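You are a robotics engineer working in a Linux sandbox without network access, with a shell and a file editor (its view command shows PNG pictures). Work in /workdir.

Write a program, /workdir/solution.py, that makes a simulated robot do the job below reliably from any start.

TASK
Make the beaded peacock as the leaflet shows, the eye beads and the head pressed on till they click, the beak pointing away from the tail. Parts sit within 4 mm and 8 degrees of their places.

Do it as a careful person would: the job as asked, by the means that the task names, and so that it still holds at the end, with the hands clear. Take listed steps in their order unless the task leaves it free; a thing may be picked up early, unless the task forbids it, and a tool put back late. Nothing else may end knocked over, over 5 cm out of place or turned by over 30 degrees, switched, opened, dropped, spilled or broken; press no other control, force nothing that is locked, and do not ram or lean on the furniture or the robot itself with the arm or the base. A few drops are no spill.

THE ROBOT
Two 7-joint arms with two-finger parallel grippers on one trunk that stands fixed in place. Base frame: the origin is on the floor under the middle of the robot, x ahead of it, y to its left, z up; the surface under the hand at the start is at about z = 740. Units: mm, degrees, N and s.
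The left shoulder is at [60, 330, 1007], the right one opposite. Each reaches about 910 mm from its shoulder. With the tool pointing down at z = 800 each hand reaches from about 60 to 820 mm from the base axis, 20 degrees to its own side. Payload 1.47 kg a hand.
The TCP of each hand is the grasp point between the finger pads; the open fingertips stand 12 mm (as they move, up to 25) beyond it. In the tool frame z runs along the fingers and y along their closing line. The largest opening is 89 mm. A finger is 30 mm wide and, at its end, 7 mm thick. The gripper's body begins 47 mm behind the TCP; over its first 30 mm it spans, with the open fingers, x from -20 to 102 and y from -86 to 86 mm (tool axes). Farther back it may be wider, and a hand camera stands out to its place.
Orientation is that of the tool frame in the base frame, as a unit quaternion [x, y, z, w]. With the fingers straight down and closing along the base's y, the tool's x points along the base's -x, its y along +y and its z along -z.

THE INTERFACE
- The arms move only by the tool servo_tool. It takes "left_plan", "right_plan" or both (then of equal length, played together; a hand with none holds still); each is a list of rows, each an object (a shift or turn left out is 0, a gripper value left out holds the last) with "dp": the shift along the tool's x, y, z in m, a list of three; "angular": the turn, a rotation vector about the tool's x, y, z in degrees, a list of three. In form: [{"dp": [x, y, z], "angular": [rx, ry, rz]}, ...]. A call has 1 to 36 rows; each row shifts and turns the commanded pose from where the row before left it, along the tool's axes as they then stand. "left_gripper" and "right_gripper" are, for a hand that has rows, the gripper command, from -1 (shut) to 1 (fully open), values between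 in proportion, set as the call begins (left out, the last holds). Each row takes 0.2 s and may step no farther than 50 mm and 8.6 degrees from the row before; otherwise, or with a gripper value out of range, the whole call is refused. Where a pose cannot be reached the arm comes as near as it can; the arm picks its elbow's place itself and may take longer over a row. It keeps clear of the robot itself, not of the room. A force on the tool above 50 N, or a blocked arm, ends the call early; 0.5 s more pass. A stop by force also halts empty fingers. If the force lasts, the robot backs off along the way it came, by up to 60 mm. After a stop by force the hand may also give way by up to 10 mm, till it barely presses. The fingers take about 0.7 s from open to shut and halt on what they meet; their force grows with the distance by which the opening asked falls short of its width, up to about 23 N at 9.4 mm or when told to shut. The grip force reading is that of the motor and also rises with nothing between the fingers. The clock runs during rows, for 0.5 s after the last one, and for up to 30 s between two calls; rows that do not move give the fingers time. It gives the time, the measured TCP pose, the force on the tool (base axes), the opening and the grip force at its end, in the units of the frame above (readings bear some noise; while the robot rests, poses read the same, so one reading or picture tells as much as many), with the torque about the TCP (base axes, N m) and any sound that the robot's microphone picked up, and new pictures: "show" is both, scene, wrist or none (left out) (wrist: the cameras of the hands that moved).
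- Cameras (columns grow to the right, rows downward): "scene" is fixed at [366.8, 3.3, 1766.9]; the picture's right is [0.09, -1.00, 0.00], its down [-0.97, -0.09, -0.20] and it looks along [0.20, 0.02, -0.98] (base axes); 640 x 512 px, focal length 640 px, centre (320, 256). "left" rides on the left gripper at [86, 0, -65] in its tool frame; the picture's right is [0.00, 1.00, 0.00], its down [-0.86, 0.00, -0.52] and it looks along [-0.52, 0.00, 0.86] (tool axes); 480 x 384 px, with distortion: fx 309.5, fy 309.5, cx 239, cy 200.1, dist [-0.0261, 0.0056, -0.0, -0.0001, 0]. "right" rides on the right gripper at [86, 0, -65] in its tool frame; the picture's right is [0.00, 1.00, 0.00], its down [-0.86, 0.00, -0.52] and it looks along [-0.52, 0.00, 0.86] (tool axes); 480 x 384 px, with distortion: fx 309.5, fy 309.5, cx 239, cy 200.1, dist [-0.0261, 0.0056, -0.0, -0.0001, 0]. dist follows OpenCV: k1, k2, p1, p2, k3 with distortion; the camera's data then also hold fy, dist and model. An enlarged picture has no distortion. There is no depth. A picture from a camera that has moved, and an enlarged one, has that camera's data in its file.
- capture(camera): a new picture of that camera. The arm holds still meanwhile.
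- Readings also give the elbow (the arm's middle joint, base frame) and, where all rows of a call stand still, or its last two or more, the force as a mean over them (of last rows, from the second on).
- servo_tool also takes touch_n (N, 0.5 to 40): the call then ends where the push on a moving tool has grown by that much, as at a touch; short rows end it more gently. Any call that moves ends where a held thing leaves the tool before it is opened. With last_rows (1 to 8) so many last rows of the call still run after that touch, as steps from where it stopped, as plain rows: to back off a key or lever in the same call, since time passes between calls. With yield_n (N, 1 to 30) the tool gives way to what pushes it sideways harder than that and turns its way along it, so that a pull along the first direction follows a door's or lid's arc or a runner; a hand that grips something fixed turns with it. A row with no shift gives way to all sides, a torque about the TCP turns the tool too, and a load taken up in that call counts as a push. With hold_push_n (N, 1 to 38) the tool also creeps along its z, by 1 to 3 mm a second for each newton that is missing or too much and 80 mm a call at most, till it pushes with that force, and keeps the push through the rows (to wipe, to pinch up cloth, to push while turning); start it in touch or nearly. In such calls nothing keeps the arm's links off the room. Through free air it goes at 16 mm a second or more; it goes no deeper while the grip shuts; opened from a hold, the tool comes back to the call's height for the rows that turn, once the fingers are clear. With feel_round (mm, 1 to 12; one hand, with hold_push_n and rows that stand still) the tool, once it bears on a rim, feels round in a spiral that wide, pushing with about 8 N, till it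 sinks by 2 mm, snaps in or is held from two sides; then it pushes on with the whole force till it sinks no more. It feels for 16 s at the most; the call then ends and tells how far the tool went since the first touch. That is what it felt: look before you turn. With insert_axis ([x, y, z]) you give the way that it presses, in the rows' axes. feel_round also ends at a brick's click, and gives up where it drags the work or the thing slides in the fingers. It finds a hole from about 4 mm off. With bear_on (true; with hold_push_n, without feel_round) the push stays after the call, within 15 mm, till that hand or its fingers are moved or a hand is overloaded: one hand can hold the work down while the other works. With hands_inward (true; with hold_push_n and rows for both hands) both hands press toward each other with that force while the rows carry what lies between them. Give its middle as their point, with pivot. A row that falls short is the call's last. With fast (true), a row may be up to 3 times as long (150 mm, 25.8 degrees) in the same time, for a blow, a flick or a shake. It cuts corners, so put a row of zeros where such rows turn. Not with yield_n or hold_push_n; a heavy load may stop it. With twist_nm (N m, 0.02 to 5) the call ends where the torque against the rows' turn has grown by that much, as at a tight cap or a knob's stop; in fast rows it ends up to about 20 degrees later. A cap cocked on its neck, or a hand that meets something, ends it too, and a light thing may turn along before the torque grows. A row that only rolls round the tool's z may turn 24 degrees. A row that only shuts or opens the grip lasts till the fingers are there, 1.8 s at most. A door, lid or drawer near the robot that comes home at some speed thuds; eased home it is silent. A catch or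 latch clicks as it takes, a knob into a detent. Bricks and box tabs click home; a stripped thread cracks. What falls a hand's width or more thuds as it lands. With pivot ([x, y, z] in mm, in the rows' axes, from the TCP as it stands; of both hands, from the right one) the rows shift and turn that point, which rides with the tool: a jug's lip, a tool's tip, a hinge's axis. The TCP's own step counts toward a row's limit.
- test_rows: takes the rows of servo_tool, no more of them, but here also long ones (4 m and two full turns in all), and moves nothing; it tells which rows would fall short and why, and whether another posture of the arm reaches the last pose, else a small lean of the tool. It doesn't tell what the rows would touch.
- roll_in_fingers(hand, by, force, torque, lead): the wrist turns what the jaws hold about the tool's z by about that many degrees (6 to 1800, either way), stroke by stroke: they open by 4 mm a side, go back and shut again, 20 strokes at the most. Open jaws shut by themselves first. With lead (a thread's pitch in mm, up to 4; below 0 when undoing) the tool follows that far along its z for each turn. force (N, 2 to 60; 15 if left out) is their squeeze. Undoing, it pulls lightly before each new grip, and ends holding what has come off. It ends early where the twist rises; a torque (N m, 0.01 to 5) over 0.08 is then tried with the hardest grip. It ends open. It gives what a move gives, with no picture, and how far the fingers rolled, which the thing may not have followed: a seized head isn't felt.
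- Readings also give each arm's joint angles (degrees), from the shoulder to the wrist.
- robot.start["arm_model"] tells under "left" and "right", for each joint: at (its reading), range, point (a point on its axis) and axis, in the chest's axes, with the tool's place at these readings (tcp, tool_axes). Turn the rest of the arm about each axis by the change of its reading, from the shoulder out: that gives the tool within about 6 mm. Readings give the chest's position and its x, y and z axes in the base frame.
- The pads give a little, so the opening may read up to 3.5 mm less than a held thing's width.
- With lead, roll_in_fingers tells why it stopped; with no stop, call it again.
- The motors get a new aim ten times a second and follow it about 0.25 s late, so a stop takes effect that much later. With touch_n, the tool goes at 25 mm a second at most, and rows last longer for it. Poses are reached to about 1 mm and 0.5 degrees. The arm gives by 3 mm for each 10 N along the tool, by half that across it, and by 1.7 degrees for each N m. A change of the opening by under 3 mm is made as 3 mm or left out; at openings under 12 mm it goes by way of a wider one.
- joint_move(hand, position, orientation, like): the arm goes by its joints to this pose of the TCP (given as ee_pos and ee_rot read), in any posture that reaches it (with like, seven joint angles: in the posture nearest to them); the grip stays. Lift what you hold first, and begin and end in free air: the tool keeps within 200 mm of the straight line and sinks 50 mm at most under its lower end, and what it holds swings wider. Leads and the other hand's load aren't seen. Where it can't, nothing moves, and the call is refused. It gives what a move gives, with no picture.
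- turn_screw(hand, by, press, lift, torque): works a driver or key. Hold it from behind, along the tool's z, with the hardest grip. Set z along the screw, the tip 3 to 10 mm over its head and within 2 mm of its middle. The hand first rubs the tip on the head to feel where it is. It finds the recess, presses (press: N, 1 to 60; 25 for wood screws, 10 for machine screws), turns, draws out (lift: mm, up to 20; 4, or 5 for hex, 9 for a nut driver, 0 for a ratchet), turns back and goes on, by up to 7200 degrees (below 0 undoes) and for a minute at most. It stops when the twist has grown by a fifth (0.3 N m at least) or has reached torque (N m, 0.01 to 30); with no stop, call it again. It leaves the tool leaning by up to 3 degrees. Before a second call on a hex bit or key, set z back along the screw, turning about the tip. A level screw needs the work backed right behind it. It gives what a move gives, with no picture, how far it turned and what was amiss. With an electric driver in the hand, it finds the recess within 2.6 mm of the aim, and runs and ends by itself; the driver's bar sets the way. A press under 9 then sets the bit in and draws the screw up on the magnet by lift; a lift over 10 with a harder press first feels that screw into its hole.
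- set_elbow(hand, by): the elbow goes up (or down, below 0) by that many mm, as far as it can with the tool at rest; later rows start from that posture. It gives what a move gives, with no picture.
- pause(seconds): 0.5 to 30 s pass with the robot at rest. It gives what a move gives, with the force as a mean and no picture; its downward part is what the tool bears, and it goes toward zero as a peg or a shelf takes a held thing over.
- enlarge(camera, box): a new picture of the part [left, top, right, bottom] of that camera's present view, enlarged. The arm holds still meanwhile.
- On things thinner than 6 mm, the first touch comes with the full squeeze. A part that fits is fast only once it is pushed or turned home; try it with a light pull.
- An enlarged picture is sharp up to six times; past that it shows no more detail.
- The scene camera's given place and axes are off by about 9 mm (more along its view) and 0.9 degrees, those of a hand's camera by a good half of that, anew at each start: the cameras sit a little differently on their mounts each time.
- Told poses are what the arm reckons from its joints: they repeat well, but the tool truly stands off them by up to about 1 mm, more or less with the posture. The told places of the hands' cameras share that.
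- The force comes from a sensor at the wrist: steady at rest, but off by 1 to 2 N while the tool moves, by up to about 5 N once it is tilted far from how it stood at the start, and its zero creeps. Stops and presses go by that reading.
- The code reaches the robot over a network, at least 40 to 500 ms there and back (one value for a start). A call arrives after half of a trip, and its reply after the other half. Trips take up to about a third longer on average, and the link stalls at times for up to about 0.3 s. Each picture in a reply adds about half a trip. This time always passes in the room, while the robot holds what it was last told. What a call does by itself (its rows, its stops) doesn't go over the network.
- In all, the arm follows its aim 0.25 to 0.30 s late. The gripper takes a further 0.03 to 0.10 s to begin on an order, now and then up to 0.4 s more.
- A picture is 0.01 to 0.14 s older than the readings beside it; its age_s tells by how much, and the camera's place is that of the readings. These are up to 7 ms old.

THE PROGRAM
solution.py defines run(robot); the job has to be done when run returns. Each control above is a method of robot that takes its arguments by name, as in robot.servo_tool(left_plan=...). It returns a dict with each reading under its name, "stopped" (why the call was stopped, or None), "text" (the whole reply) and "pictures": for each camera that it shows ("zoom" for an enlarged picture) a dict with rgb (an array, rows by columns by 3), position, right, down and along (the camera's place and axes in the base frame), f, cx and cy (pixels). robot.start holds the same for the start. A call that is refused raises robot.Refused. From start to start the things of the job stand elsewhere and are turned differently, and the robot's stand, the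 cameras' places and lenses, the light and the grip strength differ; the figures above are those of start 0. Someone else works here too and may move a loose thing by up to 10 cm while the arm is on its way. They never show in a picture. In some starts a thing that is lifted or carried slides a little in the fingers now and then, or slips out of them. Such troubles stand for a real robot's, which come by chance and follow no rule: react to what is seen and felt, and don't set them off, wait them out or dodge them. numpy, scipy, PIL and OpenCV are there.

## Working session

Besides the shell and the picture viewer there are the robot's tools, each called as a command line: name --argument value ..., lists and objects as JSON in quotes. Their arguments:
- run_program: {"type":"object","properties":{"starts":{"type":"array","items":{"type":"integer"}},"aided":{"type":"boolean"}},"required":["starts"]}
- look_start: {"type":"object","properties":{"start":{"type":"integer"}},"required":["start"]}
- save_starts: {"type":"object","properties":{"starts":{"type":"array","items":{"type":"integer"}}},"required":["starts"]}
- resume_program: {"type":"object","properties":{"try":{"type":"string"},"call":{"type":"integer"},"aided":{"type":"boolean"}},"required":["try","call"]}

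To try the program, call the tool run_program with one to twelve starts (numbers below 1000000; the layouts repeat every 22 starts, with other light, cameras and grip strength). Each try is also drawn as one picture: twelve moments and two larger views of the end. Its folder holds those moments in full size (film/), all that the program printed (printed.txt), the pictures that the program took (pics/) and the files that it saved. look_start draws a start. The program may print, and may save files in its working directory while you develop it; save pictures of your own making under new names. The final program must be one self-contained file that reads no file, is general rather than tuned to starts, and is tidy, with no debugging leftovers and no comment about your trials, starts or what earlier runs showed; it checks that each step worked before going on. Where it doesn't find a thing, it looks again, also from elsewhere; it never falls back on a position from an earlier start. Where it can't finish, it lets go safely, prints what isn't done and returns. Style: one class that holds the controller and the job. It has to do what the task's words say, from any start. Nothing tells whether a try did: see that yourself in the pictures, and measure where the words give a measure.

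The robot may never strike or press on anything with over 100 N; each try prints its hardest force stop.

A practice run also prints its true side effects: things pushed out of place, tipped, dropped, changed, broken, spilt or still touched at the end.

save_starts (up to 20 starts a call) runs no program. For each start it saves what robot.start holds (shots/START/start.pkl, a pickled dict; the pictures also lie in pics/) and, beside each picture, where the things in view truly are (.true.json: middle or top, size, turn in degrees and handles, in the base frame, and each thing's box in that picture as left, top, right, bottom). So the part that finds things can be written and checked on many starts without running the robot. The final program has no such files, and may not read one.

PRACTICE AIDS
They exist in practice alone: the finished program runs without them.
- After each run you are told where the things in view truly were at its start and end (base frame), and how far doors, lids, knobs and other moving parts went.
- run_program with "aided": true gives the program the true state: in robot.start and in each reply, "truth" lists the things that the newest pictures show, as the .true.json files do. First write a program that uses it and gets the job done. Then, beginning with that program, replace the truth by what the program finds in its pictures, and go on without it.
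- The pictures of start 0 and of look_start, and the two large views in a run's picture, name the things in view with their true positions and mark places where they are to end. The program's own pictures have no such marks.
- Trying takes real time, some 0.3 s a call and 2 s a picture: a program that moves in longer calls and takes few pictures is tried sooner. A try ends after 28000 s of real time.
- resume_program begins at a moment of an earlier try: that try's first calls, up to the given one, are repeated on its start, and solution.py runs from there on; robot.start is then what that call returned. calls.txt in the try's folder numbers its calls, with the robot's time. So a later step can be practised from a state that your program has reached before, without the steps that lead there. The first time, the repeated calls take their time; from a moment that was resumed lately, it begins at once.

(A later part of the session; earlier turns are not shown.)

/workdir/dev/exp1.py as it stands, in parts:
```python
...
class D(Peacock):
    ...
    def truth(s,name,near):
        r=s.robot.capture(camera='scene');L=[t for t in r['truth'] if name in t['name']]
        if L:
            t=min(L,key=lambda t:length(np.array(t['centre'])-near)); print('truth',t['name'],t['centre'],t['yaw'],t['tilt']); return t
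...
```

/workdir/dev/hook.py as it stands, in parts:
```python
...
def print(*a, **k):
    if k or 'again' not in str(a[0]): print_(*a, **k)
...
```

```bash
cd /workdir && grep -h -e 'TRAVEL F' -e REFUSED runs/025_*/log.txt | cut -c1-250 | sed 's/, /,/g'; echo; grep -n "" runs/025_start57/log.txt | awk '$2>=370 && $2<=420' | cut -c1-330; echo; awk '$1>=228 && $1<=272' runs/025_start65/log.txt | cut -c1-330
```

```text
  88   190 REFUSED joint_move {'position': [590.5,88.9,893.5],'like': [19.3,19.2,4.0,140.5,-3.3,-34.7,56.8]} left [15.8,-22.3,-3.2,147.8,-2.2,11.2,30.3] it found no way there; nothing moved
 156   337 TRAVEL FAILED right [518.3,57.9,861.7] at [723.4,-227.6,899.7] q [-16.3,57.1,11.7,61.1,54.2,84.4,-23.7] want [68.2,49.9,-8.0,83.5,-63.4,86.3,-150.0] None
 588  1168 TRAVEL FAILED left [497.6,-196.9,913.1] at [430.9,420.4,1030.1] q [-12.9,-38.4,-3.6,149.3,7.2,43.7,-20.1] want [79.4,55.1,-14.0,73.4,-74.0,80.5,67.6] None
 593  1178 TRAVEL FAILED left [497.6,-196.9,913.1] at [672.4,156.2,1061.0] q [-11.9,31.3,10.7,79.8,61.8,82.8,-109.8] want [79.4,55.1,-14.0,73.4,-74.0,80.5,67.6] None
 593  1178 TRAVEL FAILED left [472.8,-150.1,907.9] at [672.4,156.2,1061.0] q [-11.9,31.3,10.7,79.8,61.8,82.8,-109.8] want [78.1,38.4,-9.6,103.5,-93.0,74.9,90.1] None
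 593  1178 TRAVEL FAILED left [565.5,-177.8,898.0] at [672.4,156.2,1061.0] q [-11.9,31.3,10.7,79.8,61.8,82.8,-109.8] want [70.5,72.9,-15.9,41.9,-61.7,87.5,44.5] None
 753  1496 TRAVEL FAILED right [648.6,-45.6,914.2] at [441.9,1.9,847.0] q [39.0,39.5,2.6,80.0,-1.1,90.4,1.5] want [43.2,35.3,-1.4,114.7,54.5,-43.1,-4.2] None
 763  1515 TRAVEL FAILED left [544.3,-142.3,895.0] at [677.5,156.7,1001.1] q [-4.4,25.3,5.5,92.5,60.1,65.3,7.7] want [74.3,73.3,-17.3,52.9,-72.2,96.4,105.1] None
 763  1515 TRAVEL FAILED left [442.7,-61.4,931.0] at [677.5,156.7,1001.1] q [-4.4,25.3,5.5,92.5,60.1,65.3,7.7] want [69.4,16.5,-2.5,135.0,-114.3,74.3,107.8] None
  95   176 TRAVEL FAILED right [415.9,40.6,887.9] at [644.2,-146.0,962.6] q [-5.9,52.9,11.0,52.5,40.4,102.0,-72.1] want [69.1,25.7,-3.0,106.9,-51.6,76.7,-109.2] None
 187   331 TRAVEL FAILED right [365.6,-42.1,838.9] at [633.5,-154.9,972.4] q [-6.4,48.9,9.6,57.3,41.2,102.2,-73.5] want [83.6,26.3,-5.0,144.6,-94.2,85.4,-142.6] None
 187   331 TRAVEL FAILED right [314.6,10.3,891.7] at [633.5,-154.9,972.4] q [-6.4,48.9,9.6,57.3,41.2,102.2,-73.5] want [85.4,20.3,-2.1,124.5,-61.2,87.1,-132.0] None
 513   870 TRAVEL FAILED left [455.4,-89.1,926.1] at [712.9,273.0,879.8] q [5.5,42.2,-1.0,70.6,0.9,67.7,17.4] want [55.9,23.0,-1.0,95.6,-25.5,64.9,-79.3] stopped in row 2 (left hand): the held thing left the tool; the commanded pose i
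 514   871 TRAVEL FAILED left [430.0,420.0,1030.0] at [712.8,273.0,879.4] q [5.5,42.3,-1.0,70.6,0.9,67.7,17.4] want [-13.5,-38.7,-3.0,149.5,7.7,43.8,-20.7] stopped (left hand): the held thing left the tool; the commanded pose is now t
 642  1077 REFUSED joint_move {'position': [411.2,-136.3,905.4],'like': [-2.7,0.5,-1.6,152.3,-92.0,-41.0,143.0]} right [4.0,13.4,-1.2,128.1,-39.5,8.3,98.3] it found no way there; nothing moved
 784  1307 REFUSED joint_move {'position': [347.1,117.7,830.9],'like': [85.0,47.2,-10.1,85.0,-42.1,88.3,137.6]} right [59.5,42.7,-5.0,71.6,-18.4,91.5,68.4] it found no way there; nothing moved
  94   198 TRAVEL FAILED right [610.2,-115.6,939.2] at [484.6,142.6,909.0] q [76.0,58.8,-11.5,62.4,-59.2,95.5,86.2] want [10.2,21.3,1.3,98.4,34.4,60.6,114.5] None
  94   198 TRAVEL FAILED right [655.6,-121.3,929.4] at [484.6,142.6,909.0] q [76.0,58.8,-11.5,62.4,-59.2,95.5,86.2] want [4.7,49.5,2.8,55.6,33.0,92.7,128.6] None
  94   198 TRAVEL FAILED right [597.8,-125.4,929.5] at [484.6,142.6,909.0] q [76.0,58.8,-11.5,62.4,-59.2,95.5,86.2] want [6.4,19.4,1.9,105.1,45.7,59.5,138.0] None
  94   198 TRAVEL FAILED right [667.2,-99.9,941.6] at [484.6,142.6,909.0] q [76.0,58.8,-11.5,62.4,-59.2,95.5,86.2] want [9.9,47.5,2.7,54.1,24.1,87.9,69.0] None
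  94   198 TRAVEL FAILED right [645.5,-141.0,911.7] at [484.6,142.6,909.0] q [76.0,58.8,-11.5,62.4,-59.2,95.5,86.2] want [0.1,34.6,4.9,85.6,42.4,71.4,56.0] None
  94   198 TRAVEL FAILED right [639.7,-126.0,929.0] at [484.6,142.6,909.0] q [76.0,58.8,-11.5,62.4,-59.2,95.5,86.2] want [3.1,26.1,5.3,95.8,43.0,59.6,9.2] None
 112   230 TRAVEL FAILED right [430.0,-360.0,1030.0] at [484.1,143.4,908.8] q [76.1,58.8,-11.5,62.5,-59.2,95.4,86.3] want [-4.6,-41.6,-1.1,151.5,2.6,43.7,-7.0] None
 145   288 REFUSED joint_move {'position': [634.2,-76.6,965.5],'like': [44.3,25.5,-10.7,98.5,32.0,22.1,-41.3]} left [43.7,2.8,-19.2,135.7,76.9,-15.6,-59.0] it found no way there; nothing moved
 150   278 TRAVEL FAILED right [539.5,31.7,868.7] at [674.4,-207.2,979.7] q [-9.6,23.7,5.9,98.5,63.2,63.3,-68.5] want [65.2,48.2,-8.0,85.5,-64.8,85.4,-150.2] None
  53   101 REFUSED joint_move {'position': [409.3,208.9,960.3],'like': [18.1,-39.9,1.3,164.8,2.0,24.1,-40.3]} left [-0.2,12.8,0.4,143.0,-1.3,-22.1,2.4] it found no way there; nothing moved
 101   200 TRAVEL FAILED right [494.8,132.3,861.2] at [535.1,-168.7,1016.7] q [12.0,-10.8,0.4,129.5,32.0,41.1,77.4] want [76.4,66.7,-14.8,58.8,-57.7,95.2,147.9] None
 137   269 TRAVEL FAILED left [430.0,420.0,1030.0] at [480.6,401.5,1036.3] q [-7.8,-28.6,-3.5,142.0,6.0,40.7,-9.6] want [-13.5,-38.6,-3.0,149.4,7.7,43.8,-20.7] stopped (left hand): the held thing left the tool; the commanded pose is n
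 383   731 TRAVEL FAILED right [430.0,-360.0,1030.0] at [615.5,77.2,912.3] q [67.9,60.2,-17.9,69.9,-75.1,83.3,127.8] want [-4.6,-41.6,-1.1,151.5,2.6,43.7,-7.0] stopped in row 1 (right hand): the held thing left the tool; the commanded
 791  1427 REFUSED joint_move {'position': [541.2,-40.9,1018.1],'like': [52.3,18.8,-3.5,91.8,-37.9,66.3,13.9]} left [44.5,35.4,-2.3,59.5,-23.8,86.6,36.5] it found no way there; nothing moved
 792  1438 TRAVEL FAILED left [541.2,-40.9,1018.1] at [548.9,-39.9,1022.1] q [0.6,40.2,72.2,85.1,-72.5,92.4,30.5] want [52.3,18.8,-3.5,91.8,-37.9,66.3,13.9] None
 311   642 REFUSED joint_move {'position': [527.1,211.6,903.9],'like': [2.0,-1.0,0.5,155.0,-36.9,-22.1,7.2]} left [-16.9,25.6,-0.7,108.1,-0.5,46.8,0.4] it found no way there; nothing moved
 692  1352 REFUSED joint_move {'position': [686.2,127.9,961.8],'like': [35.7,58.6,1.5,87.5,1.2,-58.9,18.4]} right [25.9,57.1,1.2,75.8,3.0,-9.7,-10.5] it found no way there; nothing moved
1025  2007 TRAVEL FAILED left [550.4,66.8,975.6] at [621.8,107.3,923.2] q [25.2,28.9,2.3,85.9,-17.7,67.5,-76.9] want [38.1,8.5,-1.1,111.0,-33.9,53.5,-67.2] None

70: 377   720 search_fingers 0.54 against 0.53 [2.1, 0.6, 0.6] 
71: 377   720 sight grip [0.1, 1.0, 1.0] [-0.2, 0.3, -0.4] mouth [0.1, 0.2, -0.1] plinth [0.0, 0.2, -0.1] doubt 0.48 [([15, 13, 35, 48], [18, 44, 59, 89]), ([26, 246, 233, 204], [34, 271, 326, 248])] o019
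72: 380   723 STOPPED servo_tool stopped in row 7 (right hand): the force on the tool changed by as much as was asked; the commanded pose now lies on the row's line, as far along as the tool got
73: 380   726 thread True opening 0.0 [-0.2 0.3 26.0] F[-0.1 0.0 0.4] | [-1.4 -0.1 0.2] F[-2.1 -0.1 0.4]
74: 380   726 push_home False opening 0.0 
75: 380   726 SETBACK quill 2 the quill has left the fingers
76: 380   726 survey
77: 383   730 STOPPED servo_tool stopped in row 1 (right hand): the held thing left the tool; the commanded pose is now the measured one
78: 383   731 TRAVEL FAILED right [430.0, -360.0, 1030.0] at [615.5, 77.2, 912.3] q [67.9, 60.2, -17.9, 69.9, -75.1, 83.3, 127.8] want [-4.6, -41.6, -1.1, 151.5, 2.6, 43.7, -7.0] stopped in row 1 (right hand): the held thing left the tool; the commanded pose is now the measured one
79: 411   778 feathers 0.81/158 0.62/145 0.81/203 0.46/145
80: 419   799 search_seat quill 2 quill set 0.72
81: 419   799 surveyed ([653.0, 45.0, 740.3], 45.4, 'agree 0.87') missing [] [('body', 549, -298, 770), ('eye', 443, -123, 753), ('eye', 693, -166, 754), ('eye', 693, -236, 754), ('eye', 611, -150, 763), ('eye', 693, -284, 754), ('head', 538, -209, 758), ('teal', 676, 242, 757), ('navy', 504, 385, 766), ('teal', 537, 196, 766), 
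82: 419   799 == plan navy 0 left cost 1.6 [462.3, 347.3, 757.3] up 1.00 slant 0 h 0 w 18.5 gc 0.2 None cpu 2

 229   479 push_home True opening 3.7 [-0.3 0.3 -0.2] F[0.8 -0.2 1.8] | [-0.3 -0.1 -0.3] F[0.3 0.6 5.1] | [-0.3 0.1 -0.3] F[0.1 0.8 1.5]
 233   483 confirm [0.1, 0.7, 1.3] tilt 1.2  [30, 103] [77, 127] o013
 233   483 == plan quill 2 left cost 7.2 [421.6, 12.9, 745.8] up -0.03 slant 90 h 26 w 4.0 gc 2.5 None cpu 4
 239   497 check quill moved [-0.3, -0.1, -0.2] agree 0.78 of 156 o014
 242   504 took opening 4.0 of 4.0 grip 25.5
 243   504 STOPPED servo_tool stopped in row 5 (left hand): the held thing left the tool; the commanded pose is now the measured one
 243   507 SETBACK quill 2 the quill has left the fingers
 243   507 survey
 268   553 feathers 0.78/129 0.71/142 0.64/119 0.55/167
 268   553 surveyed ([636.5, 141.0, 740.6], -21.5, 'agree 0.89') missing [] [('eye', 728, -75, 763), ('body', 646, -260, 761), ('eye', 806, -75, 754), ('eye', 695, -186, 763), ('eye', 806, -146, 754), ('eye', 578, -132, 754), ('head', 572, -69, 751), ('teal', 582, 294, 757), ('navy', 651, 361, 766), ('navy', 582, 498, 757), ('na
 268   553 == plan quill 2 left cost 6.7 [420.9, 16.7, 746.0] up -0.02 slant 90 h 26 w 4.0 gc 2.5 None cpu 4
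```

```bash
cd /workdir && ls runs/025_start45 | grep -v -e '^o[0-9]' -e '^state' | head; ls runs/025_start45/film; python3 - <<'E'
import cv2,glob,numpy as np
ims=[]
for d in sorted(glob.glob('runs/025_start*')):
    f=sorted(glob.glob(d+'/o*_inspect.jpg'))[-1]
    im=cv2.imread(f); print(d,f,im.shape)
    ims.append(cv2.resize(im,None,fx=.66,fy=.66,interpolation=cv2.INTER_AREA))
w=max(i.shape[1] for i in ims)
ims=[np.pad(i,((0,0),(0,w-i.shape[1]),(0,0))) for i in ims]
cv2.imwrite('v/a.jpg',np.vstack([np.hstack(ims[i:i+2]) for i in (0,2,4)]))
E
```

```text
calls.txt
film
film.png
log.txt
pics
printed.txt
solution.py
00_0s.png
01_52s.png
02_110s.png
03_190s.png
04_301s.png
05_466s.png
06_722s.png
07_890s.png
08_1098s.png
09_1357s.png
10_1669s.png
11_2035s.png
runs/025_start45 runs/025_start45/o062_inspect.jpg (384, 960, 3)
runs/025_start46 runs/025_start46/o060_inspect.jpg (384, 960, 3)
runs/025_start48 runs/025_start48/o063_inspect.jpg (384, 960, 3)
runs/025_start53 runs/025_start53/o056_inspect.jpg (384, 960, 3)
runs/025_start57 runs/025_start57/o061_inspect.jpg (384, 960, 3)
runs/025_start65 runs/025_start65/o061_inspect.jpg (384, 960, 3)
```

View /workdir/v/a.jpg

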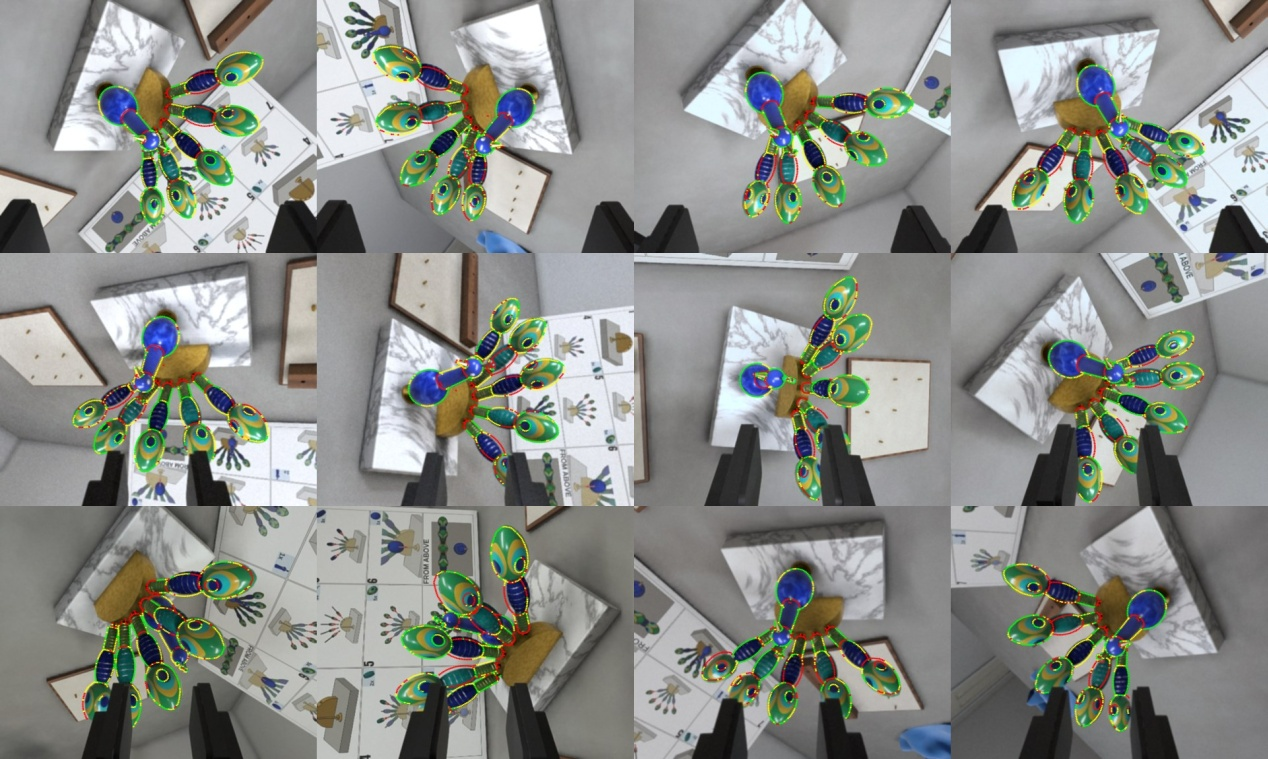

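```bash
cd /workdir && cat src/a_base.py | sed -n 1,110p; cat > dev/truth.py <<'E'
"""usage: truth.py RUN  (reads /tmp/truth.txt: lines 'start | x y z ; x y z ...' of eye beads)"""
import sys,re,numpy as np
for line in open('/tmp/truth.txt'):
    st,rest=line.split('|'); st=st.strip()
    log=open(f'/workdir/runs/{sys.argv[1]}_start{st}/log.txt').read()
    m=re.findall(r"surveyed \(\[(.*?)\], (.*?),",log)[-1]
    pts=[np.array(p.split(),float) for p in rest.split(';')]
    p=np.array(m[0].split(','),float); yaw=np.radians(float(m[1]))
    R=np.array([[np.cos(yaw),-np.sin(yaw),0],[np.sin(yaw),np.cos(yaw),0],[0,0,1]])
    print(st,'plinth',p,m[1],'true',pts[0])
    p[2]=740
    for e in pts[1:]:
        l=(e-p)@R-[0,26,37]; a=np.degrees(np.arctan2(l[0],l[2])); k=np.round(a/22)*22; r=np.hypot(l[0],l[2])
        print('   hole %3.0f r %.1f in-plane %.1f out %.1f  total %.1f'%(k,r,np.radians(a-k)*r,l[1],np.hypot(np.radians(a-k)*r,l[1])))
E
cat > /tmp/truth.txt <<'E'
45 | 616 -7 785; 680 -75 866; 638 6 904; 598 85 866; 661 -40 894
46 | 490 -30 785; 544 -17 894; 466 -80 894; 578 3 866; 434 -104 866
48 | 593 -47 785; 616 3 894; 618 -97 894; 617 -45 904; 620 43 866
53 | 657 -17 785; 565 -25 866; 604 -33 894; 703 -50 894; 742 -57 866
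57 | 653 45 785; 573 -3 866; 600 26 894; 700 125 866; 668 100 894
65 | 637 141 785; 563 201 866; 648 162 904; 731 135 866; 694 150 894
E
python3 dev/truth.py 025
```

```text
"""Assembles the beaded peacock. Units are mm, degrees and N, in the robot's base frame."""
from collections import Counter
from types import SimpleNamespace as Record

import cv2
import numpy as np
from scipy.spatial.transform import Rotation

X, Y, Z = np.eye(3)
HANDS = ("left", "right")
OTHER = {"left": "right", "right": "left"}
TABLE = 740.0

# A part's z runs from its foot, the end that goes on first, to its top. The head's x is its beak.
# Profiles are (height, radius) pairs, each of one convex piece.
SILK = [(-17.3, 5.7), (-12, 7.7), (-7, 8.8), (-2, 9.25), (2, 9.25), (7, 8.8), (12, 7.7), (17.3, 5.7)]
PROFILES = {
    "quill": [[(-24, 5), (-23, 5.8), (-0.5, 5.8), (0.5, 5)], [(0.5, 2), (48, 2), (50, 1)],
              [(-50, 1), (-48, 2), (-24, 2)]],
    "navy": [SILK],
    "teal": [SILK],
    "eye": [[(-20.5, 7), (-14, 11.6), (-9, 13.2), (-4, 13.6), (0, 13.4), (4, 12.7), (9, 11.2), (14, 8.3),
             (17.5, 6), (20.2, 2)]],
    "body": [[(-21.3, 6), (-19, 10.9), (-16, 13.8), (-12, 16.3), (-7, 18.2), (-2.5, 18.9), (2.5, 18.9),
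              (7, 18.2), (12, 16.3), (16, 13.8), (19, 10.9), (21.3, 6)]],
    "head": [[(-25, 8.7), (9, 6.4)]],
}
HEAD_BALL = ((1.9, 0, 15.6), 9.25)
HEAD_BEAK = ((10.9, 0, 14.8), 3.4, (22.8, 0, 12.6))
HEAD_CREST = ((-0.1, 0, 34.75), (-5.8, 0, 32.8), (-10.5, 0, 28.9))
# A lying head rests on its crest or on its beak; these are the beak's angles from straight up.
HEAD_ROLLS = (-116.0, -59.0, 59.0, 116.0)
# A lying eye bead rests level or with its tip down by this slope.
EYE_DIP = 0.3
# An eye bead bears four eyes on green. Their rings are (colour, height of the middle, half height, half angle).
EYE_RINGS = (("gold", -0.4, 13.1, 42.8), ("teal", -2.3, 9.6, 32.1), ("blue", -4.45, 5.8, 19.7))
COLOUR = {"quill": "plume", "navy": "blue", "teal": "teal", "eye": "plume", "body": "blue", "head": "head",
          "plinth": "gold"}
PIECE_COLOURS = {"quill": ["plume", "gold", "gold"], "navy": ["blue"], "teal": ["teal"], "eye": ["vivid"],
                 "body": ["blue"], "head": ["blue", "blue", "gold", "teal", "teal", "teal"]}
SEED_KINDS = {"green": ("eye", "quill"), "teal": ("teal",), "blue": ("navy", "body", "head")}
NEEDED = {"quill": 5, "navy": 3, "teal": 2, "eye": 5, "body": 1, "head": 1}
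FOOT = {kind: min(h for piece in pieces for h, _ in piece) for kind, pieces in PROFILES.items()}
# Where the fingers may close: heights on the part's axis, and depths behind the fingertips.
GRIP_HEIGHTS = {"quill": (26, -12), "navy": (0,), "teal": (0,), "eye": (-3,), "body": (0,), "head": (-8, -4, 0, -15)}
GRIP_DEPTHS = {"quill": (12, 6, 3), "navy": (12, 6.5, 4), "teal": (12, 6.5, 4), "eye": (15, 9, 5),
               "body": (16, 11, 7), "head": (14, 6, 3.5)}
ROLL_STEP = 15
# How to close on a part: which of those depths, how far off the pads' middle, the room to spare, and the cost.
GRIP_STYLES = ((0, 0, 10, 0.0), (1, 0, 10, 0.4), (1, 8, 10, 0.7), (1, -8, 10, 0.7), (1, 0, 5, 1.0),
               (1, 8, 5, 1.4), (1, -8, 5, 1.4), (2, 0, 5, 2.5), (2, 10, 5, 3.0), (2, -10, 5, 3.0))

# The plinth's frame lies on the table under its middle, with y from the post toward the tail.
SLAB = np.array([85.0, 58.0, 24.5])
HUB, HUB_RADIUS, HUB_HALF = np.array([0.0, 26.0, 37.0]), 40.0, 9.0
HOLE_ANGLES = (-44, -22, 0, 22, 44)
POST, POST_TOP, POST_SEAT = np.array([0.0, -24.0, 0.0]), 89.5, 35.0
# For each kind: how far its seat lies from the hub's centre, its quill's middle or the post's foot on the table,
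# how far it slides once it has entered, and the hardest push that it gets but for a click.
SEATS = {"quill": (68.6, 21.4, 12), "navy": (18.3, 49, 8), "teal": (18.3, 49, 8), "eye": (57, 13.5, 8),
         "body": (56.4, 54.5, 8), "head": (103, 11.5, 8)}
CLICKING, CLICK_PUSH = ("eye", "head"), 42
SHOULDER = 24.5
# A feather is a quill with the beads that it has so far; this is how far each lies along it.
FEATHERS = ("quill navy", "quill teal", "quill navy eye", "quill teal eye")
ALONG = {"quill": 0.0, **{kind: SEATS[kind][0] for kind in ("navy", "teal", "eye")}}
# The leaflet's steps as (kind, hole in the hub); None stands for the post.
STEPS = ([("quill", slot) for slot in (0, 4, 1, 3, 2)] + [("navy", slot) for slot in (0, 4, 2)]
         + [("teal", slot) for slot in (1, 3)] + [("eye", slot) for slot in (0, 4, 1, 3, 2)]
         + [("body", None), ("head", None)])

# The boards: half their size, where their pegs stand, and the blocks on them.
BOARD_HEIGHT = 9.0
BOARDS = {
    "quill board": Record(half=np.array([83.0, 108.0]), pegs=[(-40, 42.5 * i) for i in range(-2, 3)],
                          blocks=[(np.array([39.0, -100, 0]), np.array([65.0, 100, 27]))], side=(60, 560)),
    "bead board": Record(half=np.array([83.0, 93.0]), blocks=[], side=(-500, 0),
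                         pegs=[(51, 60), (51, 0), (51, -60), (-2, 60), (-2, 0), (-54.5, 30)]),
}
LEAFLET_HALF, LEAFLET_LEAN = 207.0, 30.0
# The table stands in a corner of the room: where that lies from between the boards, and the nearest that it can be.
CORNER, NEAREST_CORNER = np.array([410.0, -685.0, 0]), np.array([940.0, -520.0, TABLE])
TABLE_TOP = np.array([300.0, -720.0, TABLE - 1]), np.array([1100.0, 620.0, TABLE + 1])

PATIENCE = 20
GRIP_TRIES = 3
TALLEST = 112.0
LIFT = 50.0
HOVER = 12.0
COMB = 28.0
OPEN_AIR = 24.0
HAND_BALLS = np.array([[0, 0, -5, 60], [0, -40, -65, 60], [0, 40, -65, 60], [0, 0, -130, 70], [80, 0, -90, 45]], float)

CAMERA_PLACE = np.array([86.0, 0.0, -65.0])
CAMERA_AXES = np.array([[0, -0.8557, -0.5174], [1, 0, 0], [0, -0.5174, 0.8557]])


def unit(v):
    v = np.asarray(v, float)
    return v / np.maximum(np.linalg.norm(v, axis=-1, keepdims=True), 1e-9)


def length(v):
    return np.linalg.norm(v, axis=-1)


def turn(axis, degrees=1.0):
    """The rotation by `degrees` times the length of `axis`; both may be stacks."""
    vector = np.asarray(axis, float) * np.radians(degrees)[..., None]
    return Rotation.from_rotvec(vector.reshape(-1, 3)).as_matrix().reshape(vector.shape + (3,))
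45 plinth [617.5  -7.  740.5] -63.6 true [616.  -7. 785.]
   hole  44 r 125.7 in-plane 2.0 out -0.3  total 2.0
   hole  -0 r 127.0 in-plane -2.5 out -1.9  total 3.1
   hole -44 r 127.3 in-plane -3.7 out -2.6  total 4.5
   hole  22 r 126.8 in-plane 1.5 out -1.7  total 2.3
46 plinth [489.9 -29.4 740.2] -141.6 true [490. -30. 785.]
   hole -22 r 127.3 in-plane -2.6 out -2.1  total 3.4
   hole  22 r 127.3 in-plane 2.7 out -1.2  total 2.9
   hole -44 r 126.0 in-plane -2.3 out 3.3  total 4.1
   hole  44 r 126.7 in-plane 3.0 out -2.3  total 3.8
48 plinth [593.3 -47.  740.4] -90.0 true [593. -47. 785.]
   hole -22 r 127.2 in-plane -2.5 out -3.3  total 4.2
   hole  22 r 127.2 in-plane 2.5 out -1.3  total 2.8
   hole  -0 r 127.0 in-plane -2.0 out -2.3  total 3.0
   hole -44 r 126.6 in-plane -2.9 out 0.7  total 3.0
53 plinth [657.  -17.7 740.1] 170.2 true [657. -17. 785.]
   hole  44 r 126.2 in-plane 2.5 out -3.1  total 4.0
   hole  22 r 127.1 in-plane 2.2 out -1.9  total 2.9
   hole -22 r 127.6 in-plane -3.3 out -2.0  total 3.9
   hole -44 r 126.9 in-plane -3.2 out -1.7  total 3.7
57 plinth [652.9  45.1 740.1] 45.5 true [653.  45. 785.]
   hole -44 r 126.8 in-plane -3.1 out -2.7  total 4.2
   hole -22 r 127.5 in-plane -3.2 out -1.7  total 3.6
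   hole  44 r 126.6 in-plane 2.9 out -3.6  total 4.6
   hole  22 r 127.1 in-plane 2.3 out 1.7  total 2.9
65 plinth [636.5 141.4 740.3] -21.4 true [637. 141. 785.]
   hole -44 r 126.7 in-plane -3.0 out 2.7  total 4.1
   hole   0 r 127.0 in-plane 3.2 out -2.6  total 4.1
   hole  44 r 126.8 in-plane 3.1 out 2.5  total 4.0
   hole  22 r 127.4 in-plane 2.9 out 3.0  total 4.2
```

```bash
cd /workdir && for s in 45 46 48 53 57 65; do echo "## $s"; awk '/== plan eye/{k=$6} /== plan body/{k=""} /confirm/ && k!=""{print "slot",k,$0}' runs/025_start$s/log.txt | cut -c1-120; done; sed -n 285,325p src/g_job.py
```

```text
## 45
slot 0  574  1140 confirm [0.3, -2.0, 2.4] tilt 1.1  [43, 118] [74, 132] o035
slot 4  617  1213 confirm [-0.7, 1.4, 2.0] tilt 0.9  [53, 86] [75, 110] o038
slot 1  690  1351 confirm [-1.4, -3.0, 2.0] tilt 1.8  [47, 76] [73, 111] o042
slot 3  787  1549 confirm [0.4, 1.4, 1.8] tilt 0.8  [5, 66] [30, 102] o047
slot 2  847  1661 confirm [-0.1, -1.9, 1.3] tilt 1.1  [54, 68] [98, 78] o052
## 46
slot 0  629  1053 confirm [0.2, -2.7, 1.1] tilt 1.5  [59, 87] [105, 111] o039
slot 4  665  1108 confirm [-0.7, 2.8, 0.6] tilt 1.6  [92, 67] [120, 105] o042
slot 1  733  1208 confirm [2.1, -3.0, 0.9] tilt 2.0  [48, 69] [77, 109] o045
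slot 3  814  1353 confirm [0.8, 2.4, 0.7] tilt 1.3  [85, 107] [113, 140] o049
slot 2  854  1419 confirm [2.6, -1.9, 1.6] tilt 1.8  [49, 84] [75, 109] o052
## 48
slot 0  633  1161 confirm [-0.3, -3.4, 1.2] tilt 1.8  [47, 79] [76, 109] o037
slot 4  677  1231 confirm [0.7, 2.0, 1.6] tilt 1.1  [38, 82] [60, 108] o040
slot 1  743  1339 confirm [1.2, -3.2, 0.6] tilt 1.9  [47, 87] [75, 126] o043
slot 3  852  1544 confirm [1.1, 2.4, 0.9] tilt 1.5  [72, 53] [108, 76] o048
slot 2  890  1611 confirm [1.6, -1.1, 1.9] tilt 1.0  [63, 90] [110, 109] o051
## 53
slot 0  550   953 confirm [-0.5, -2.2, 1.2] tilt 1.2  [69, 88] [101, 111] o035
slot 4  585  1004 confirm [0.0, 2.9, 0.7] tilt 1.6  [81, 62] [108, 102] o038
slot 1  653  1112 confirm [0.5, -2.3, 2.4] tilt 1.2  [65, 47] [99, 82] o041
slot 3  734  1253 confirm [1.0, 2.5, 1.3] tilt 1.5  [115, 108] [139, 141] o045
slot 2  774  1310 confirm [0.6, 1.9, 0.8] tilt 1.2  [46, 92] [79, 119] o048
## 57
slot 0  700  1270 confirm [0.4, -2.3, 0.9] tilt 1.3  [92, 60] [112, 98] o038
slot 4  740  1330 confirm [0.2, 2.3, -0.1] tilt 1.2  [45, 85] [74, 106] o041
slot 1  810  1460 confirm [1.1, -2.2, 2.8] tilt 1.3  [68, 73] [95, 112] o044
slot 3  902  1628 confirm [-2.3, 1.9, 1.1] tilt 1.7  [106, 49] [139, 83] o048
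slot 2  945  1705 confirm [1.4, -2.1, 0.2] tilt 1.4  [38, 75] [81, 106] o051
## 65
slot 0  569  1122 confirm [-0.7, -3.4, -0.5] tilt 1.9  [54, 69] [103, 98] o036
slot 4  611  1192 confirm [0.3, 2.9, 0.1] tilt 1.6  [72, 40] [108, 74] o039
slot 1  679  1319 confirm [-0.0, -3.1, 1.2] tilt 1.7  [83, 84] [112, 112] o042
slot 3  764  1492 confirm [-0.2, 2.9, 1.0] tilt 1.6  [73, 97] [109, 129] o046
slot 2  828  1616 confirm [0.6, 2.4, 0.7] tilt 1.4  [105, 69] [137, 117] o051
            part.p, part.R = feather.p + ALONG[part.kind] * feather.R[:, 2], feather.R

    def watch(self, hand, site, host, views):
        """Brings the other hand's camera to where it tells the most about how the held part stands to its site."""
        p, R = self.pose(hand)
        tools, turns = np.array([p, p - site.way, p - site.way - 40 * R[:, 2]]), np.tile(R, (3, 1, 1))
        arm = self.arm_balls(hand, self.inverse(hand, tools, turns, self.joints(hand))[0])
        part, world = self.held[hand], self.obstacles()
        balls = [world.balls[world.balls[:, 3] > 1], arm[0] - [0, 0, 0, 10], placed(FILLING[part.kind], part.p, part.R)]
        world = Record(balls=np.vstack(balls), boxes=world.boxes + hand_blocks(p, R, self.opening(hand)))

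        def knowledge(eye):
            view, doubt = Record(eye=eye, axes=frame(site.mouth - eye), f=700.0, centre=np.zeros(2)), 0.04 * np.eye(3)
            for thing, known in ((part, 0.6), (host, 0.1)):
                points, normals, _ = outline(view, thing)
                ways = normals[(length(points - site.mouth) < 55) & ~hidden(eye, points, world)] @ view.axes[:, :2].T
                doubt = doubt + np.linalg.inv(0.5 * ways.T @ ways + known * np.eye(3))
            return site.R.T @ np.linalg.inv(doubt) @ site.R

        def cost_of(eyes):
            known = np.diag([0.1, 0.1, 1]) + sum(knowledge(view.eye) for view in views)
            doubt = np.linalg.inv([known + knowledge(eye) for eye in eyes[:len(eyes) // 3]] * 3)
            apart = np.min([angle(eyes - site.mouth, view.eye - site.mouth) for view in views], 0)
            return (5 * np.sqrt(doubt[:, 0, 0] + doubt[:, 1, 1]) + length(eyes - site.mouth) / 200
                    + np.where(apart < 18, np.inf, 0))

        return self.bring_camera(OTHER[hand], site.mouth + 5 * site.axis, (250, 320, 400), cost_of,
                                 keep_clear=[*arm, *placed(HAND_BALLS, tools, turns)])

    def sight_in(self, hand, slot):
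        """Measures the held part and the thing that takes it in the same pictures, from several sides."""
        part, (p, R), watcher = self.held[hand], self.pose(hand), OTHER[hand]
        site, body = self.site(part.kind, slot), self.part_at("body", None)
        target = site.mouth + 5 * site.axis
        views, (part.p, part.R) = [self.look(hand, target, 130)], self.carried(hand)
        self.plinth.kind = "plinth body" if body else "plinth"
        host = self.plinth if slot is None or part.kind == "quill" else self.feather(slot)

        def measure(pose, shift, twist):
            part.p, part.R = pose
            stand = self.plinth.p, self.plinth.R
```

```bash
cd /workdir && cat src/f_see.py
```

```text
    # ---------------------------------------------------------------- seeing

    def look(self, hand, target=None, size=None):
        """A view from a hand's camera: all of it, or enlarged to be `size` high about the target."""
        box = np.array([0, 0, 480, 384])
        if target is not None:
            eye, axes = self.camera(hand, *self.pose(hand))
            pixel, span = project(Record(eye=eye, axes=axes, f=310.0, centre=np.array([240, 196])), target)
            half = np.array([5, 4]) * int(np.clip(size / span / 8, 10, 48))
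            middle = np.clip(pixel.round().astype(int), half, box[2:] - half)
            box = np.r_[middle - half, middle + half]
        picture = self.robot.enlarge(camera=hand, box=box.tolist())["pictures"]["zoom"]
        view = self.develop(hand, picture, {side: (*self.pose(side), self.opening(side)) for side in HANDS})
        for side in HANDS:
            for pixels in silhouette(view, self.held[side].kind, *self.carried(side)) if self.held[side] else []:
                paint(view.clear, pixels.mean(0) + 1.3 * (pixels - pixels.mean(0)), 0)
        return view

    def develop(self, hand, picture, grippers):
        """Makes a view of a picture. A camera's first picture is mostly table, and sets its white balance."""
        image = cv2.GaussianBlur(picture["rgb"].astype(np.float32), (0, 0), 0.7)
        image /= self.greys.setdefault(hand, np.median(image[:250].reshape(-1, 3), 0))
        view = Record(hand=hand, tool=grippers[hand][:2], image=image, maps=colour_maps(image), f=picture["f"],
                      centre=np.array([picture["cx"], picture["cy"]]), clear=np.full(image.shape[:2], 255, np.uint8),
                      blocks=[block for gripper in grippers.values() for block in hand_blocks(*gripper)])
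        view.eye, view.axes = self.camera(hand, *view.tool)
        for p, R, low, high in view.blocks:
            pixels, span = project(view, p + corners(low - 3, high + 3) @ R.T)
            if span.min() * view.f > 15:
                paint(view.clear, pixels, 0)
        return view

    @staticmethod
    def expect(thing, shift, twist, pivot=None, axes=np.eye(3)):
        """Sets how far a thing may be off its present pose: mm along the axes, and degrees about them."""
        spread = np.r_[np.broadcast_to(shift, 3), np.radians(np.broadcast_to(twist, 3))]
        thing.prior = Record(p=thing.p, R=thing.R, pivot=thing.p if pivot is None else pivot, axes=axes, spread=spread,
                             reach=1.5 + 2.5 * np.max(shift) + 0.9 * np.max(twist))

    def fit(self, views, things, reaches, calibrate=False, without=()):
        """Moves things till their outlines lie on the edges in the views, searching within each reach in turn.

        Each view may shift a little, as the arm stands off its told pose; with `calibrate` the cameras' mounts
        move too. Each thing gets the counts of its outline's points that each view shows and that it confirms."""
        first_view, first_mount = 6 * len(things), 6 * len(things) + 3 * len(views)
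        loose = np.tile([6, 6, 8, 0.012, 0.012, 0.012], 2) if calibrate else np.full(12, 1e-6)
        nudges = [0.5 if calibrate else 0.3 + length(view.eye - things[0].p) / 500 for view in views]
        spread = np.concatenate([thing.prior.spread for thing in things] + [np.repeat(nudges, 3), loose])
        state, mounts = np.zeros(len(spread)), dict(self.mounts)
        for i, thing in enumerate(things):
            prior, twist = thing.prior, thing.R @ thing.prior.R.T
            moved = thing.p - prior.pivot - twist @ (prior.p - prior.pivot)
            state[6 * i:6 * i + 6] = np.r_[moved @ prior.axes, np.radians(turn_vector(twist)) @ prior.axes]
        eyes = [thing for thing in things if thing.kind == "eye"]
        for reach in reaches:
            for eye in eyes if reach >= 3 else ():
                roll = turn(Z, match_pattern(views, eye.p[None], eye.R[None])[2][0])
                eye.R, eye.prior.R = eye.R @ roll, eye.prior.R @ roll
            world = self.obstacles([*things, *without])
            world.balls = np.vstack([world.balls[world.balls[:, 3] > 1]] + [
                placed(FILLING[thing.kind], thing.p, thing.R) for thing in things if thing.kind in FILLING])
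            boxes = [box for box in world.boxes if box[3][2] < 50]
            blocks = []
            for k, view in enumerate(views):
                view.eye, view.axes = self.camera(view.hand, *view.tool)
                view.eye = view.eye + state[first_view + 3 * k:][:3]
                for i, thing in enumerate(things):
                    points, normals, offsets, noise, strength = self.edges_of(
                        view, thing, Record(balls=world.balls, boxes=boxes + view.blocks), min(reach, thing.prior.reach))
                    J = np.zeros((len(points), len(state)))
                    lever = points - thing.prior.pivot - thing.prior.axes @ state[6 * i:][:3]
                    J[:, 6 * i:6 * i + 6] = np.c_[normals @ thing.prior.axes, np.cross(lever, normals) @ thing.prior.axes]
                    J[:, first_view + 3 * k:][:, :3] = -normals
                    J[:, first_mount + 6 * HANDS.index(view.hand):][:, :6] = -np.c_[
                        normals @ view.axes, np.cross(points - view.eye, normals) @ view.axes]
                    blocks.append((J, offsets, noise, strength, np.full(len(points), i * len(views) + k)))
            J, offsets, noise, strength, owner = (np.concatenate(column) for column in zip(*blocks))
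            error = np.zeros(len(J))
            for _ in range(6):
                weight = strength / (1 + (error / np.maximum(noise, reach / 6)) ** 2) ** 2 / (2 * noise) ** 2
                normal = J.T @ (weight[:, None] * J) + np.diag(spread ** -2)
                step = np.linalg.solve(normal, J.T @ (weight * offsets) - state / spread ** 2)
                error = offsets - J @ step
            state += step
            for i, thing in enumerate(things):
                prior, (shift, twist) = thing.prior, state[6 * i:6 * i + 6].reshape(2, 3) @ thing.prior.axes.T
                twist = turn(np.degrees(twist))
                thing.p, thing.R = prior.pivot + shift + twist @ (prior.p - prior.pivot), twist @ prior.R
            for hand, (shift, twist) in zip(HANDS, state[first_mount:].reshape(2, 2, 3)):
                place, axes = mounts[hand]
                self.mounts[hand] = place + axes @ shift, axes @ turn(np.degrees(twist))
        agrees = (strength > 0) & (abs(error) < 2.5 * noise)
        shown, confirmed = (np.bincount(owner, w, len(things) * len(views)).reshape(len(things), -1) for w in (None, agrees))
        root = np.linalg.cholesky(np.linalg.inv(normal))
        for i, thing in enumerate(things):
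            thing.shown, thing.confirmed, thing.spread = shown[i], confirmed[i], root[6 * i:6 * i + 6]
        for eye in eyes:
            eye.confirmed *= min(1, match_pattern(views, eye.p[None], eye.R[None])[1][0] / 0.75) ** 2
        for view in views:
            view.eye, view.axes = self.camera(view.hand, *view.tool)

    @staticmethod
    def edges_of(view, thing, world, reach):
        """The visible points of a thing's outline, with the way that each can be measured, and the offset,
        noise and strength of the edge found there."""
        points, normals, pieces = outline(view, thing)
        pixels, span = project(view, points)
        keep = in_picture(view, pixels, 5)
        if keep.any():
            keep[keep] = ~hidden(view.eye, points[keep], world)
        points, normals, pieces, pixels, span = (a[keep] for a in (points, normals, pieces, pixels, span))
        if not len(points):
            return points, points, span, span, span
        colours = np.array([piece.colour for piece in SHAPES[thing.kind]])[pieces]
        offsets, strength = find_edges(view, pixels, normals, colours, max(reach / span.mean(), 1.5))
        ways = np.c_[normals, -(normals * (pixels - view.centre)).sum(1) / view.f] @ view.axes.T
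        noise = np.hypot(0.35 * span, np.where(colours == "dark", 0.4, 0.15))
        return points, ways, offsets * span, noise, np.where(strength > 0.15, strength, 0)

    @staticmethod
    def agreement(thing, views=slice(None)):
        """The share of a fitted thing's visible outline that the views confirm."""
        return thing.confirmed[views].sum() / max(thing.shown[views].sum(), 12)

    @staticmethod
    def explain(views, thing):
        """Takes a thing's pixels out of the search for others."""
        for view in views:
            cover = np.zeros_like(view.free)
            for pixels in silhouette(view, thing.kind, thing.p, thing.R):
                paint(cover, pixels, 1)
            view.free[cover > 0] = 0
            view.seeds[cv2.dilate(cover, np.ones((5, 5), np.uint8)) > 0] = 0

    def begin_search(self, views):
        """Opens the views to a search of the table's top, but for the grippers and the leaflet."""
        for view in views:
            view.free = view.clear.copy()
            if self.leaflet:
                sheet = corners([0, -LEAFLET_HALF, 4], [0, LEAFLET_HALF, 150]) @ turn(Y, LEAFLET_LEAN).T
                pixels, span = project(view, self.leaflet.p + sheet @ self.leaflet.R.T)
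                if span.min() * view.f > 15:
                    paint(view.free, pixels, 0)
            ways = sight_line(view, np.dstack(np.indices(view.free.shape)[::-1]))
            spots = view.eye + ways * (TABLE - view.eye[2]) / np.minimum(ways[..., 2:], -1e-3)
            view.seeds = view.free * (box_gap(spots, *TABLE_TOP) < 0) * (view.axes[2, 2] < -0.6)

    def find_plinth(self, views):
        """The plinth's rough pose, by its gold hub and post, or None."""
        self.begin_search(views)
        for view in views:
            view.free[(view.maps["vivid"] > 110) & (view.maps["gold"] < 110)] = 0
        options = [(0, 0, None, None)]
        for _ in range(4):
            radius, view, pixel = deepest_spot(views, "gold")
            if radius < 4 or max(option[1] for option in options) > 0.5:
                break
            options.append(match(views, "plinth", view.eye, sight_line(view, pixel)))
            cv2.circle(view.seeds, pixel.astype(int), 40, 0, -1)
        _, share, p, R = max(options, key=lambda option: option[0])
        return Record(kind="plinth", p=p, R=R) if share > 0.15 else None

    def find_furniture(self, views):
        """Finds the leaflet by its pale foot, the boards by their wooden rims, and the cloth by its colour."""
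        ends = np.array([[0, -LEAFLET_HALF + 10], [0, LEAFLET_HALF - 10]])
        p, R = find_flat(views, "pale", 1, [(*(ends + [x, 0]), 16, weight) for x, weight in ((9, 1), (-9, -1))],
                         (740, 930), (-250, 300))
        self.leaflet, self.boards = Record(p=p, R=R), []
        for kind, model in BOARDS.items():
            strokes = []
            for inset, width, weight in ((9, 6, -0.5), (1.5, 4, 1)):
                rim = corners(np.r_[inset - model.half, 0], np.r_[model.half - inset, 0])[[0, 2, 6, 4, 0], :2]
                strokes += [(a, b, width, weight) for a, b in zip(rim, rim[1:])]
            strokes += [(low[:2] + 13, high[:2] - 13, 26, 0.2) for low, high in model.blocks]
            p, R = find_flat(views, "wood", BOARD_HEIGHT, strokes, (420, 820), model.side)
            board = Record(kind=kind, p=p, R=R)
            self.expect(board, (5, 5, 0.1), (0.1, 0.1, 3))
            self.fit(views, [board], (4, 2, 1.5))
            self.boards.append(board)
        self.corner = np.mean([board.p for board in self.boards], 0) * [1, 1, 0] + CORNER + TABLE * Z
        plane, cloth = chart(views, "cloth", 15)
        folds = plane[::10, ::10][cv2.blur(cloth, (15, 15))[::10, ::10] > 130]
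        self.cloth = np.c_[folds, np.full(len(folds), 22)]

    def find_parts(self, views):
        """Adds the loose parts that the views show and that are not yet known, thickest first."""
        self.begin_search(views)
        for thing in [self.plinth] + [part for part in self.parts if part.state != "held"]:
            self.explain(views, thing)
        boxes = self.obstacles().boxes
        for _ in range(45):
            radius, view, pixel = deepest_spot(views, "vivid")
            if radius < 3.5 or not self.missing():
                return
            disc = np.zeros_like(view.seeds)
            cv2.circle(disc, pixel.astype(int), int(radius * view.f / (view.eye[2] - TABLE)) + 2, 1, -1)
            view.seeds[disc > 0] = 0
            shares = {name: view.maps[name][disc > 0].mean() for name in ("green", "teal", "blue")}
            colour = "green" if shares["green"] > 30 else max(shares, key=shares.get)
            options = [match(views, kind, view.eye, sight_line(view, pixel), boxes) + (kind,)
                       for kind in SEED_KINDS[colour] if 0.35 < radius / FILLING[kind][:, 3].max() < 2]
            if not options:
                continue
            _, share, p, R, kind = max(options, key=lambda option: option[0])
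            if share > 0.2 and kind in self.missing():
                part = Record(kind=kind, p=p, R=R, state="loose", views=views, rests=0)
                if self.refine(part, views) > 0.4:
                    self.parts.append(part)
                    self.explain(views, part)

    def missing(self):
        return [kind for kind, count in NEEDED.items() if sum(part.kind == kind for part in self.parts) < count]

    def refine(self, part, views):
        """Fits a resting part in each way that it can lie there, and then freely, till one fits well.
        Gives the share of its outline that is confirmed."""
        axis, trials = part.R[:, 2], []

        def attempt(p, R, rise, twists, reaches=(5, 3, 2, 1.5, 1.2)):
            trial = Record(kind=part.kind, p=p, R=R)
            self.expect(trial, (3, 3, rise), twists, axes=frame(Z, axis))
            self.fit(views, [trial], reaches, without=[part])
            trials.append(trial)
            trials.sort(key=self.agreement, reverse=True)
            return self.agreement(trials[0])

        if axis[2] > 0.9:
            share = attempt(part.p, part.R, 0.7, (3, 3, 15) if part.kind == "quill" else (1.5, 1.5, 15))
        else:
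            turns = [part.R] + [frame(axis, Z) @ turn(Z, roll) for roll in HEAD_ROLLS if part.kind == "head"]
            turns += [turn(Z, 180.0) @ R for R in turns if part.kind in ("eye", "head", "quill")]
            turns += [frame(side * unit(axis * [1, 1, 0]) - EYE_DIP * Z) for side in (1, -1) if part.kind == "eye"]
            for R in turns:
                share = attempt(part.p, R, 1.0, (5, 1.5 if part.kind == "head" else 6, 10))
                if share > 0.8:
                    break
        if part.kind == "eye" and share < 0.7:
            share = attempt(*search_pattern(views, trials[0].p), 3, 15)
        if share < 0.5:
            share = attempt(part.p, trials[0].R, 4, 20, (9, 7, 5, 3, 2, 1.5))
        vars(part).update(vars(trials[0]))
        return share
```

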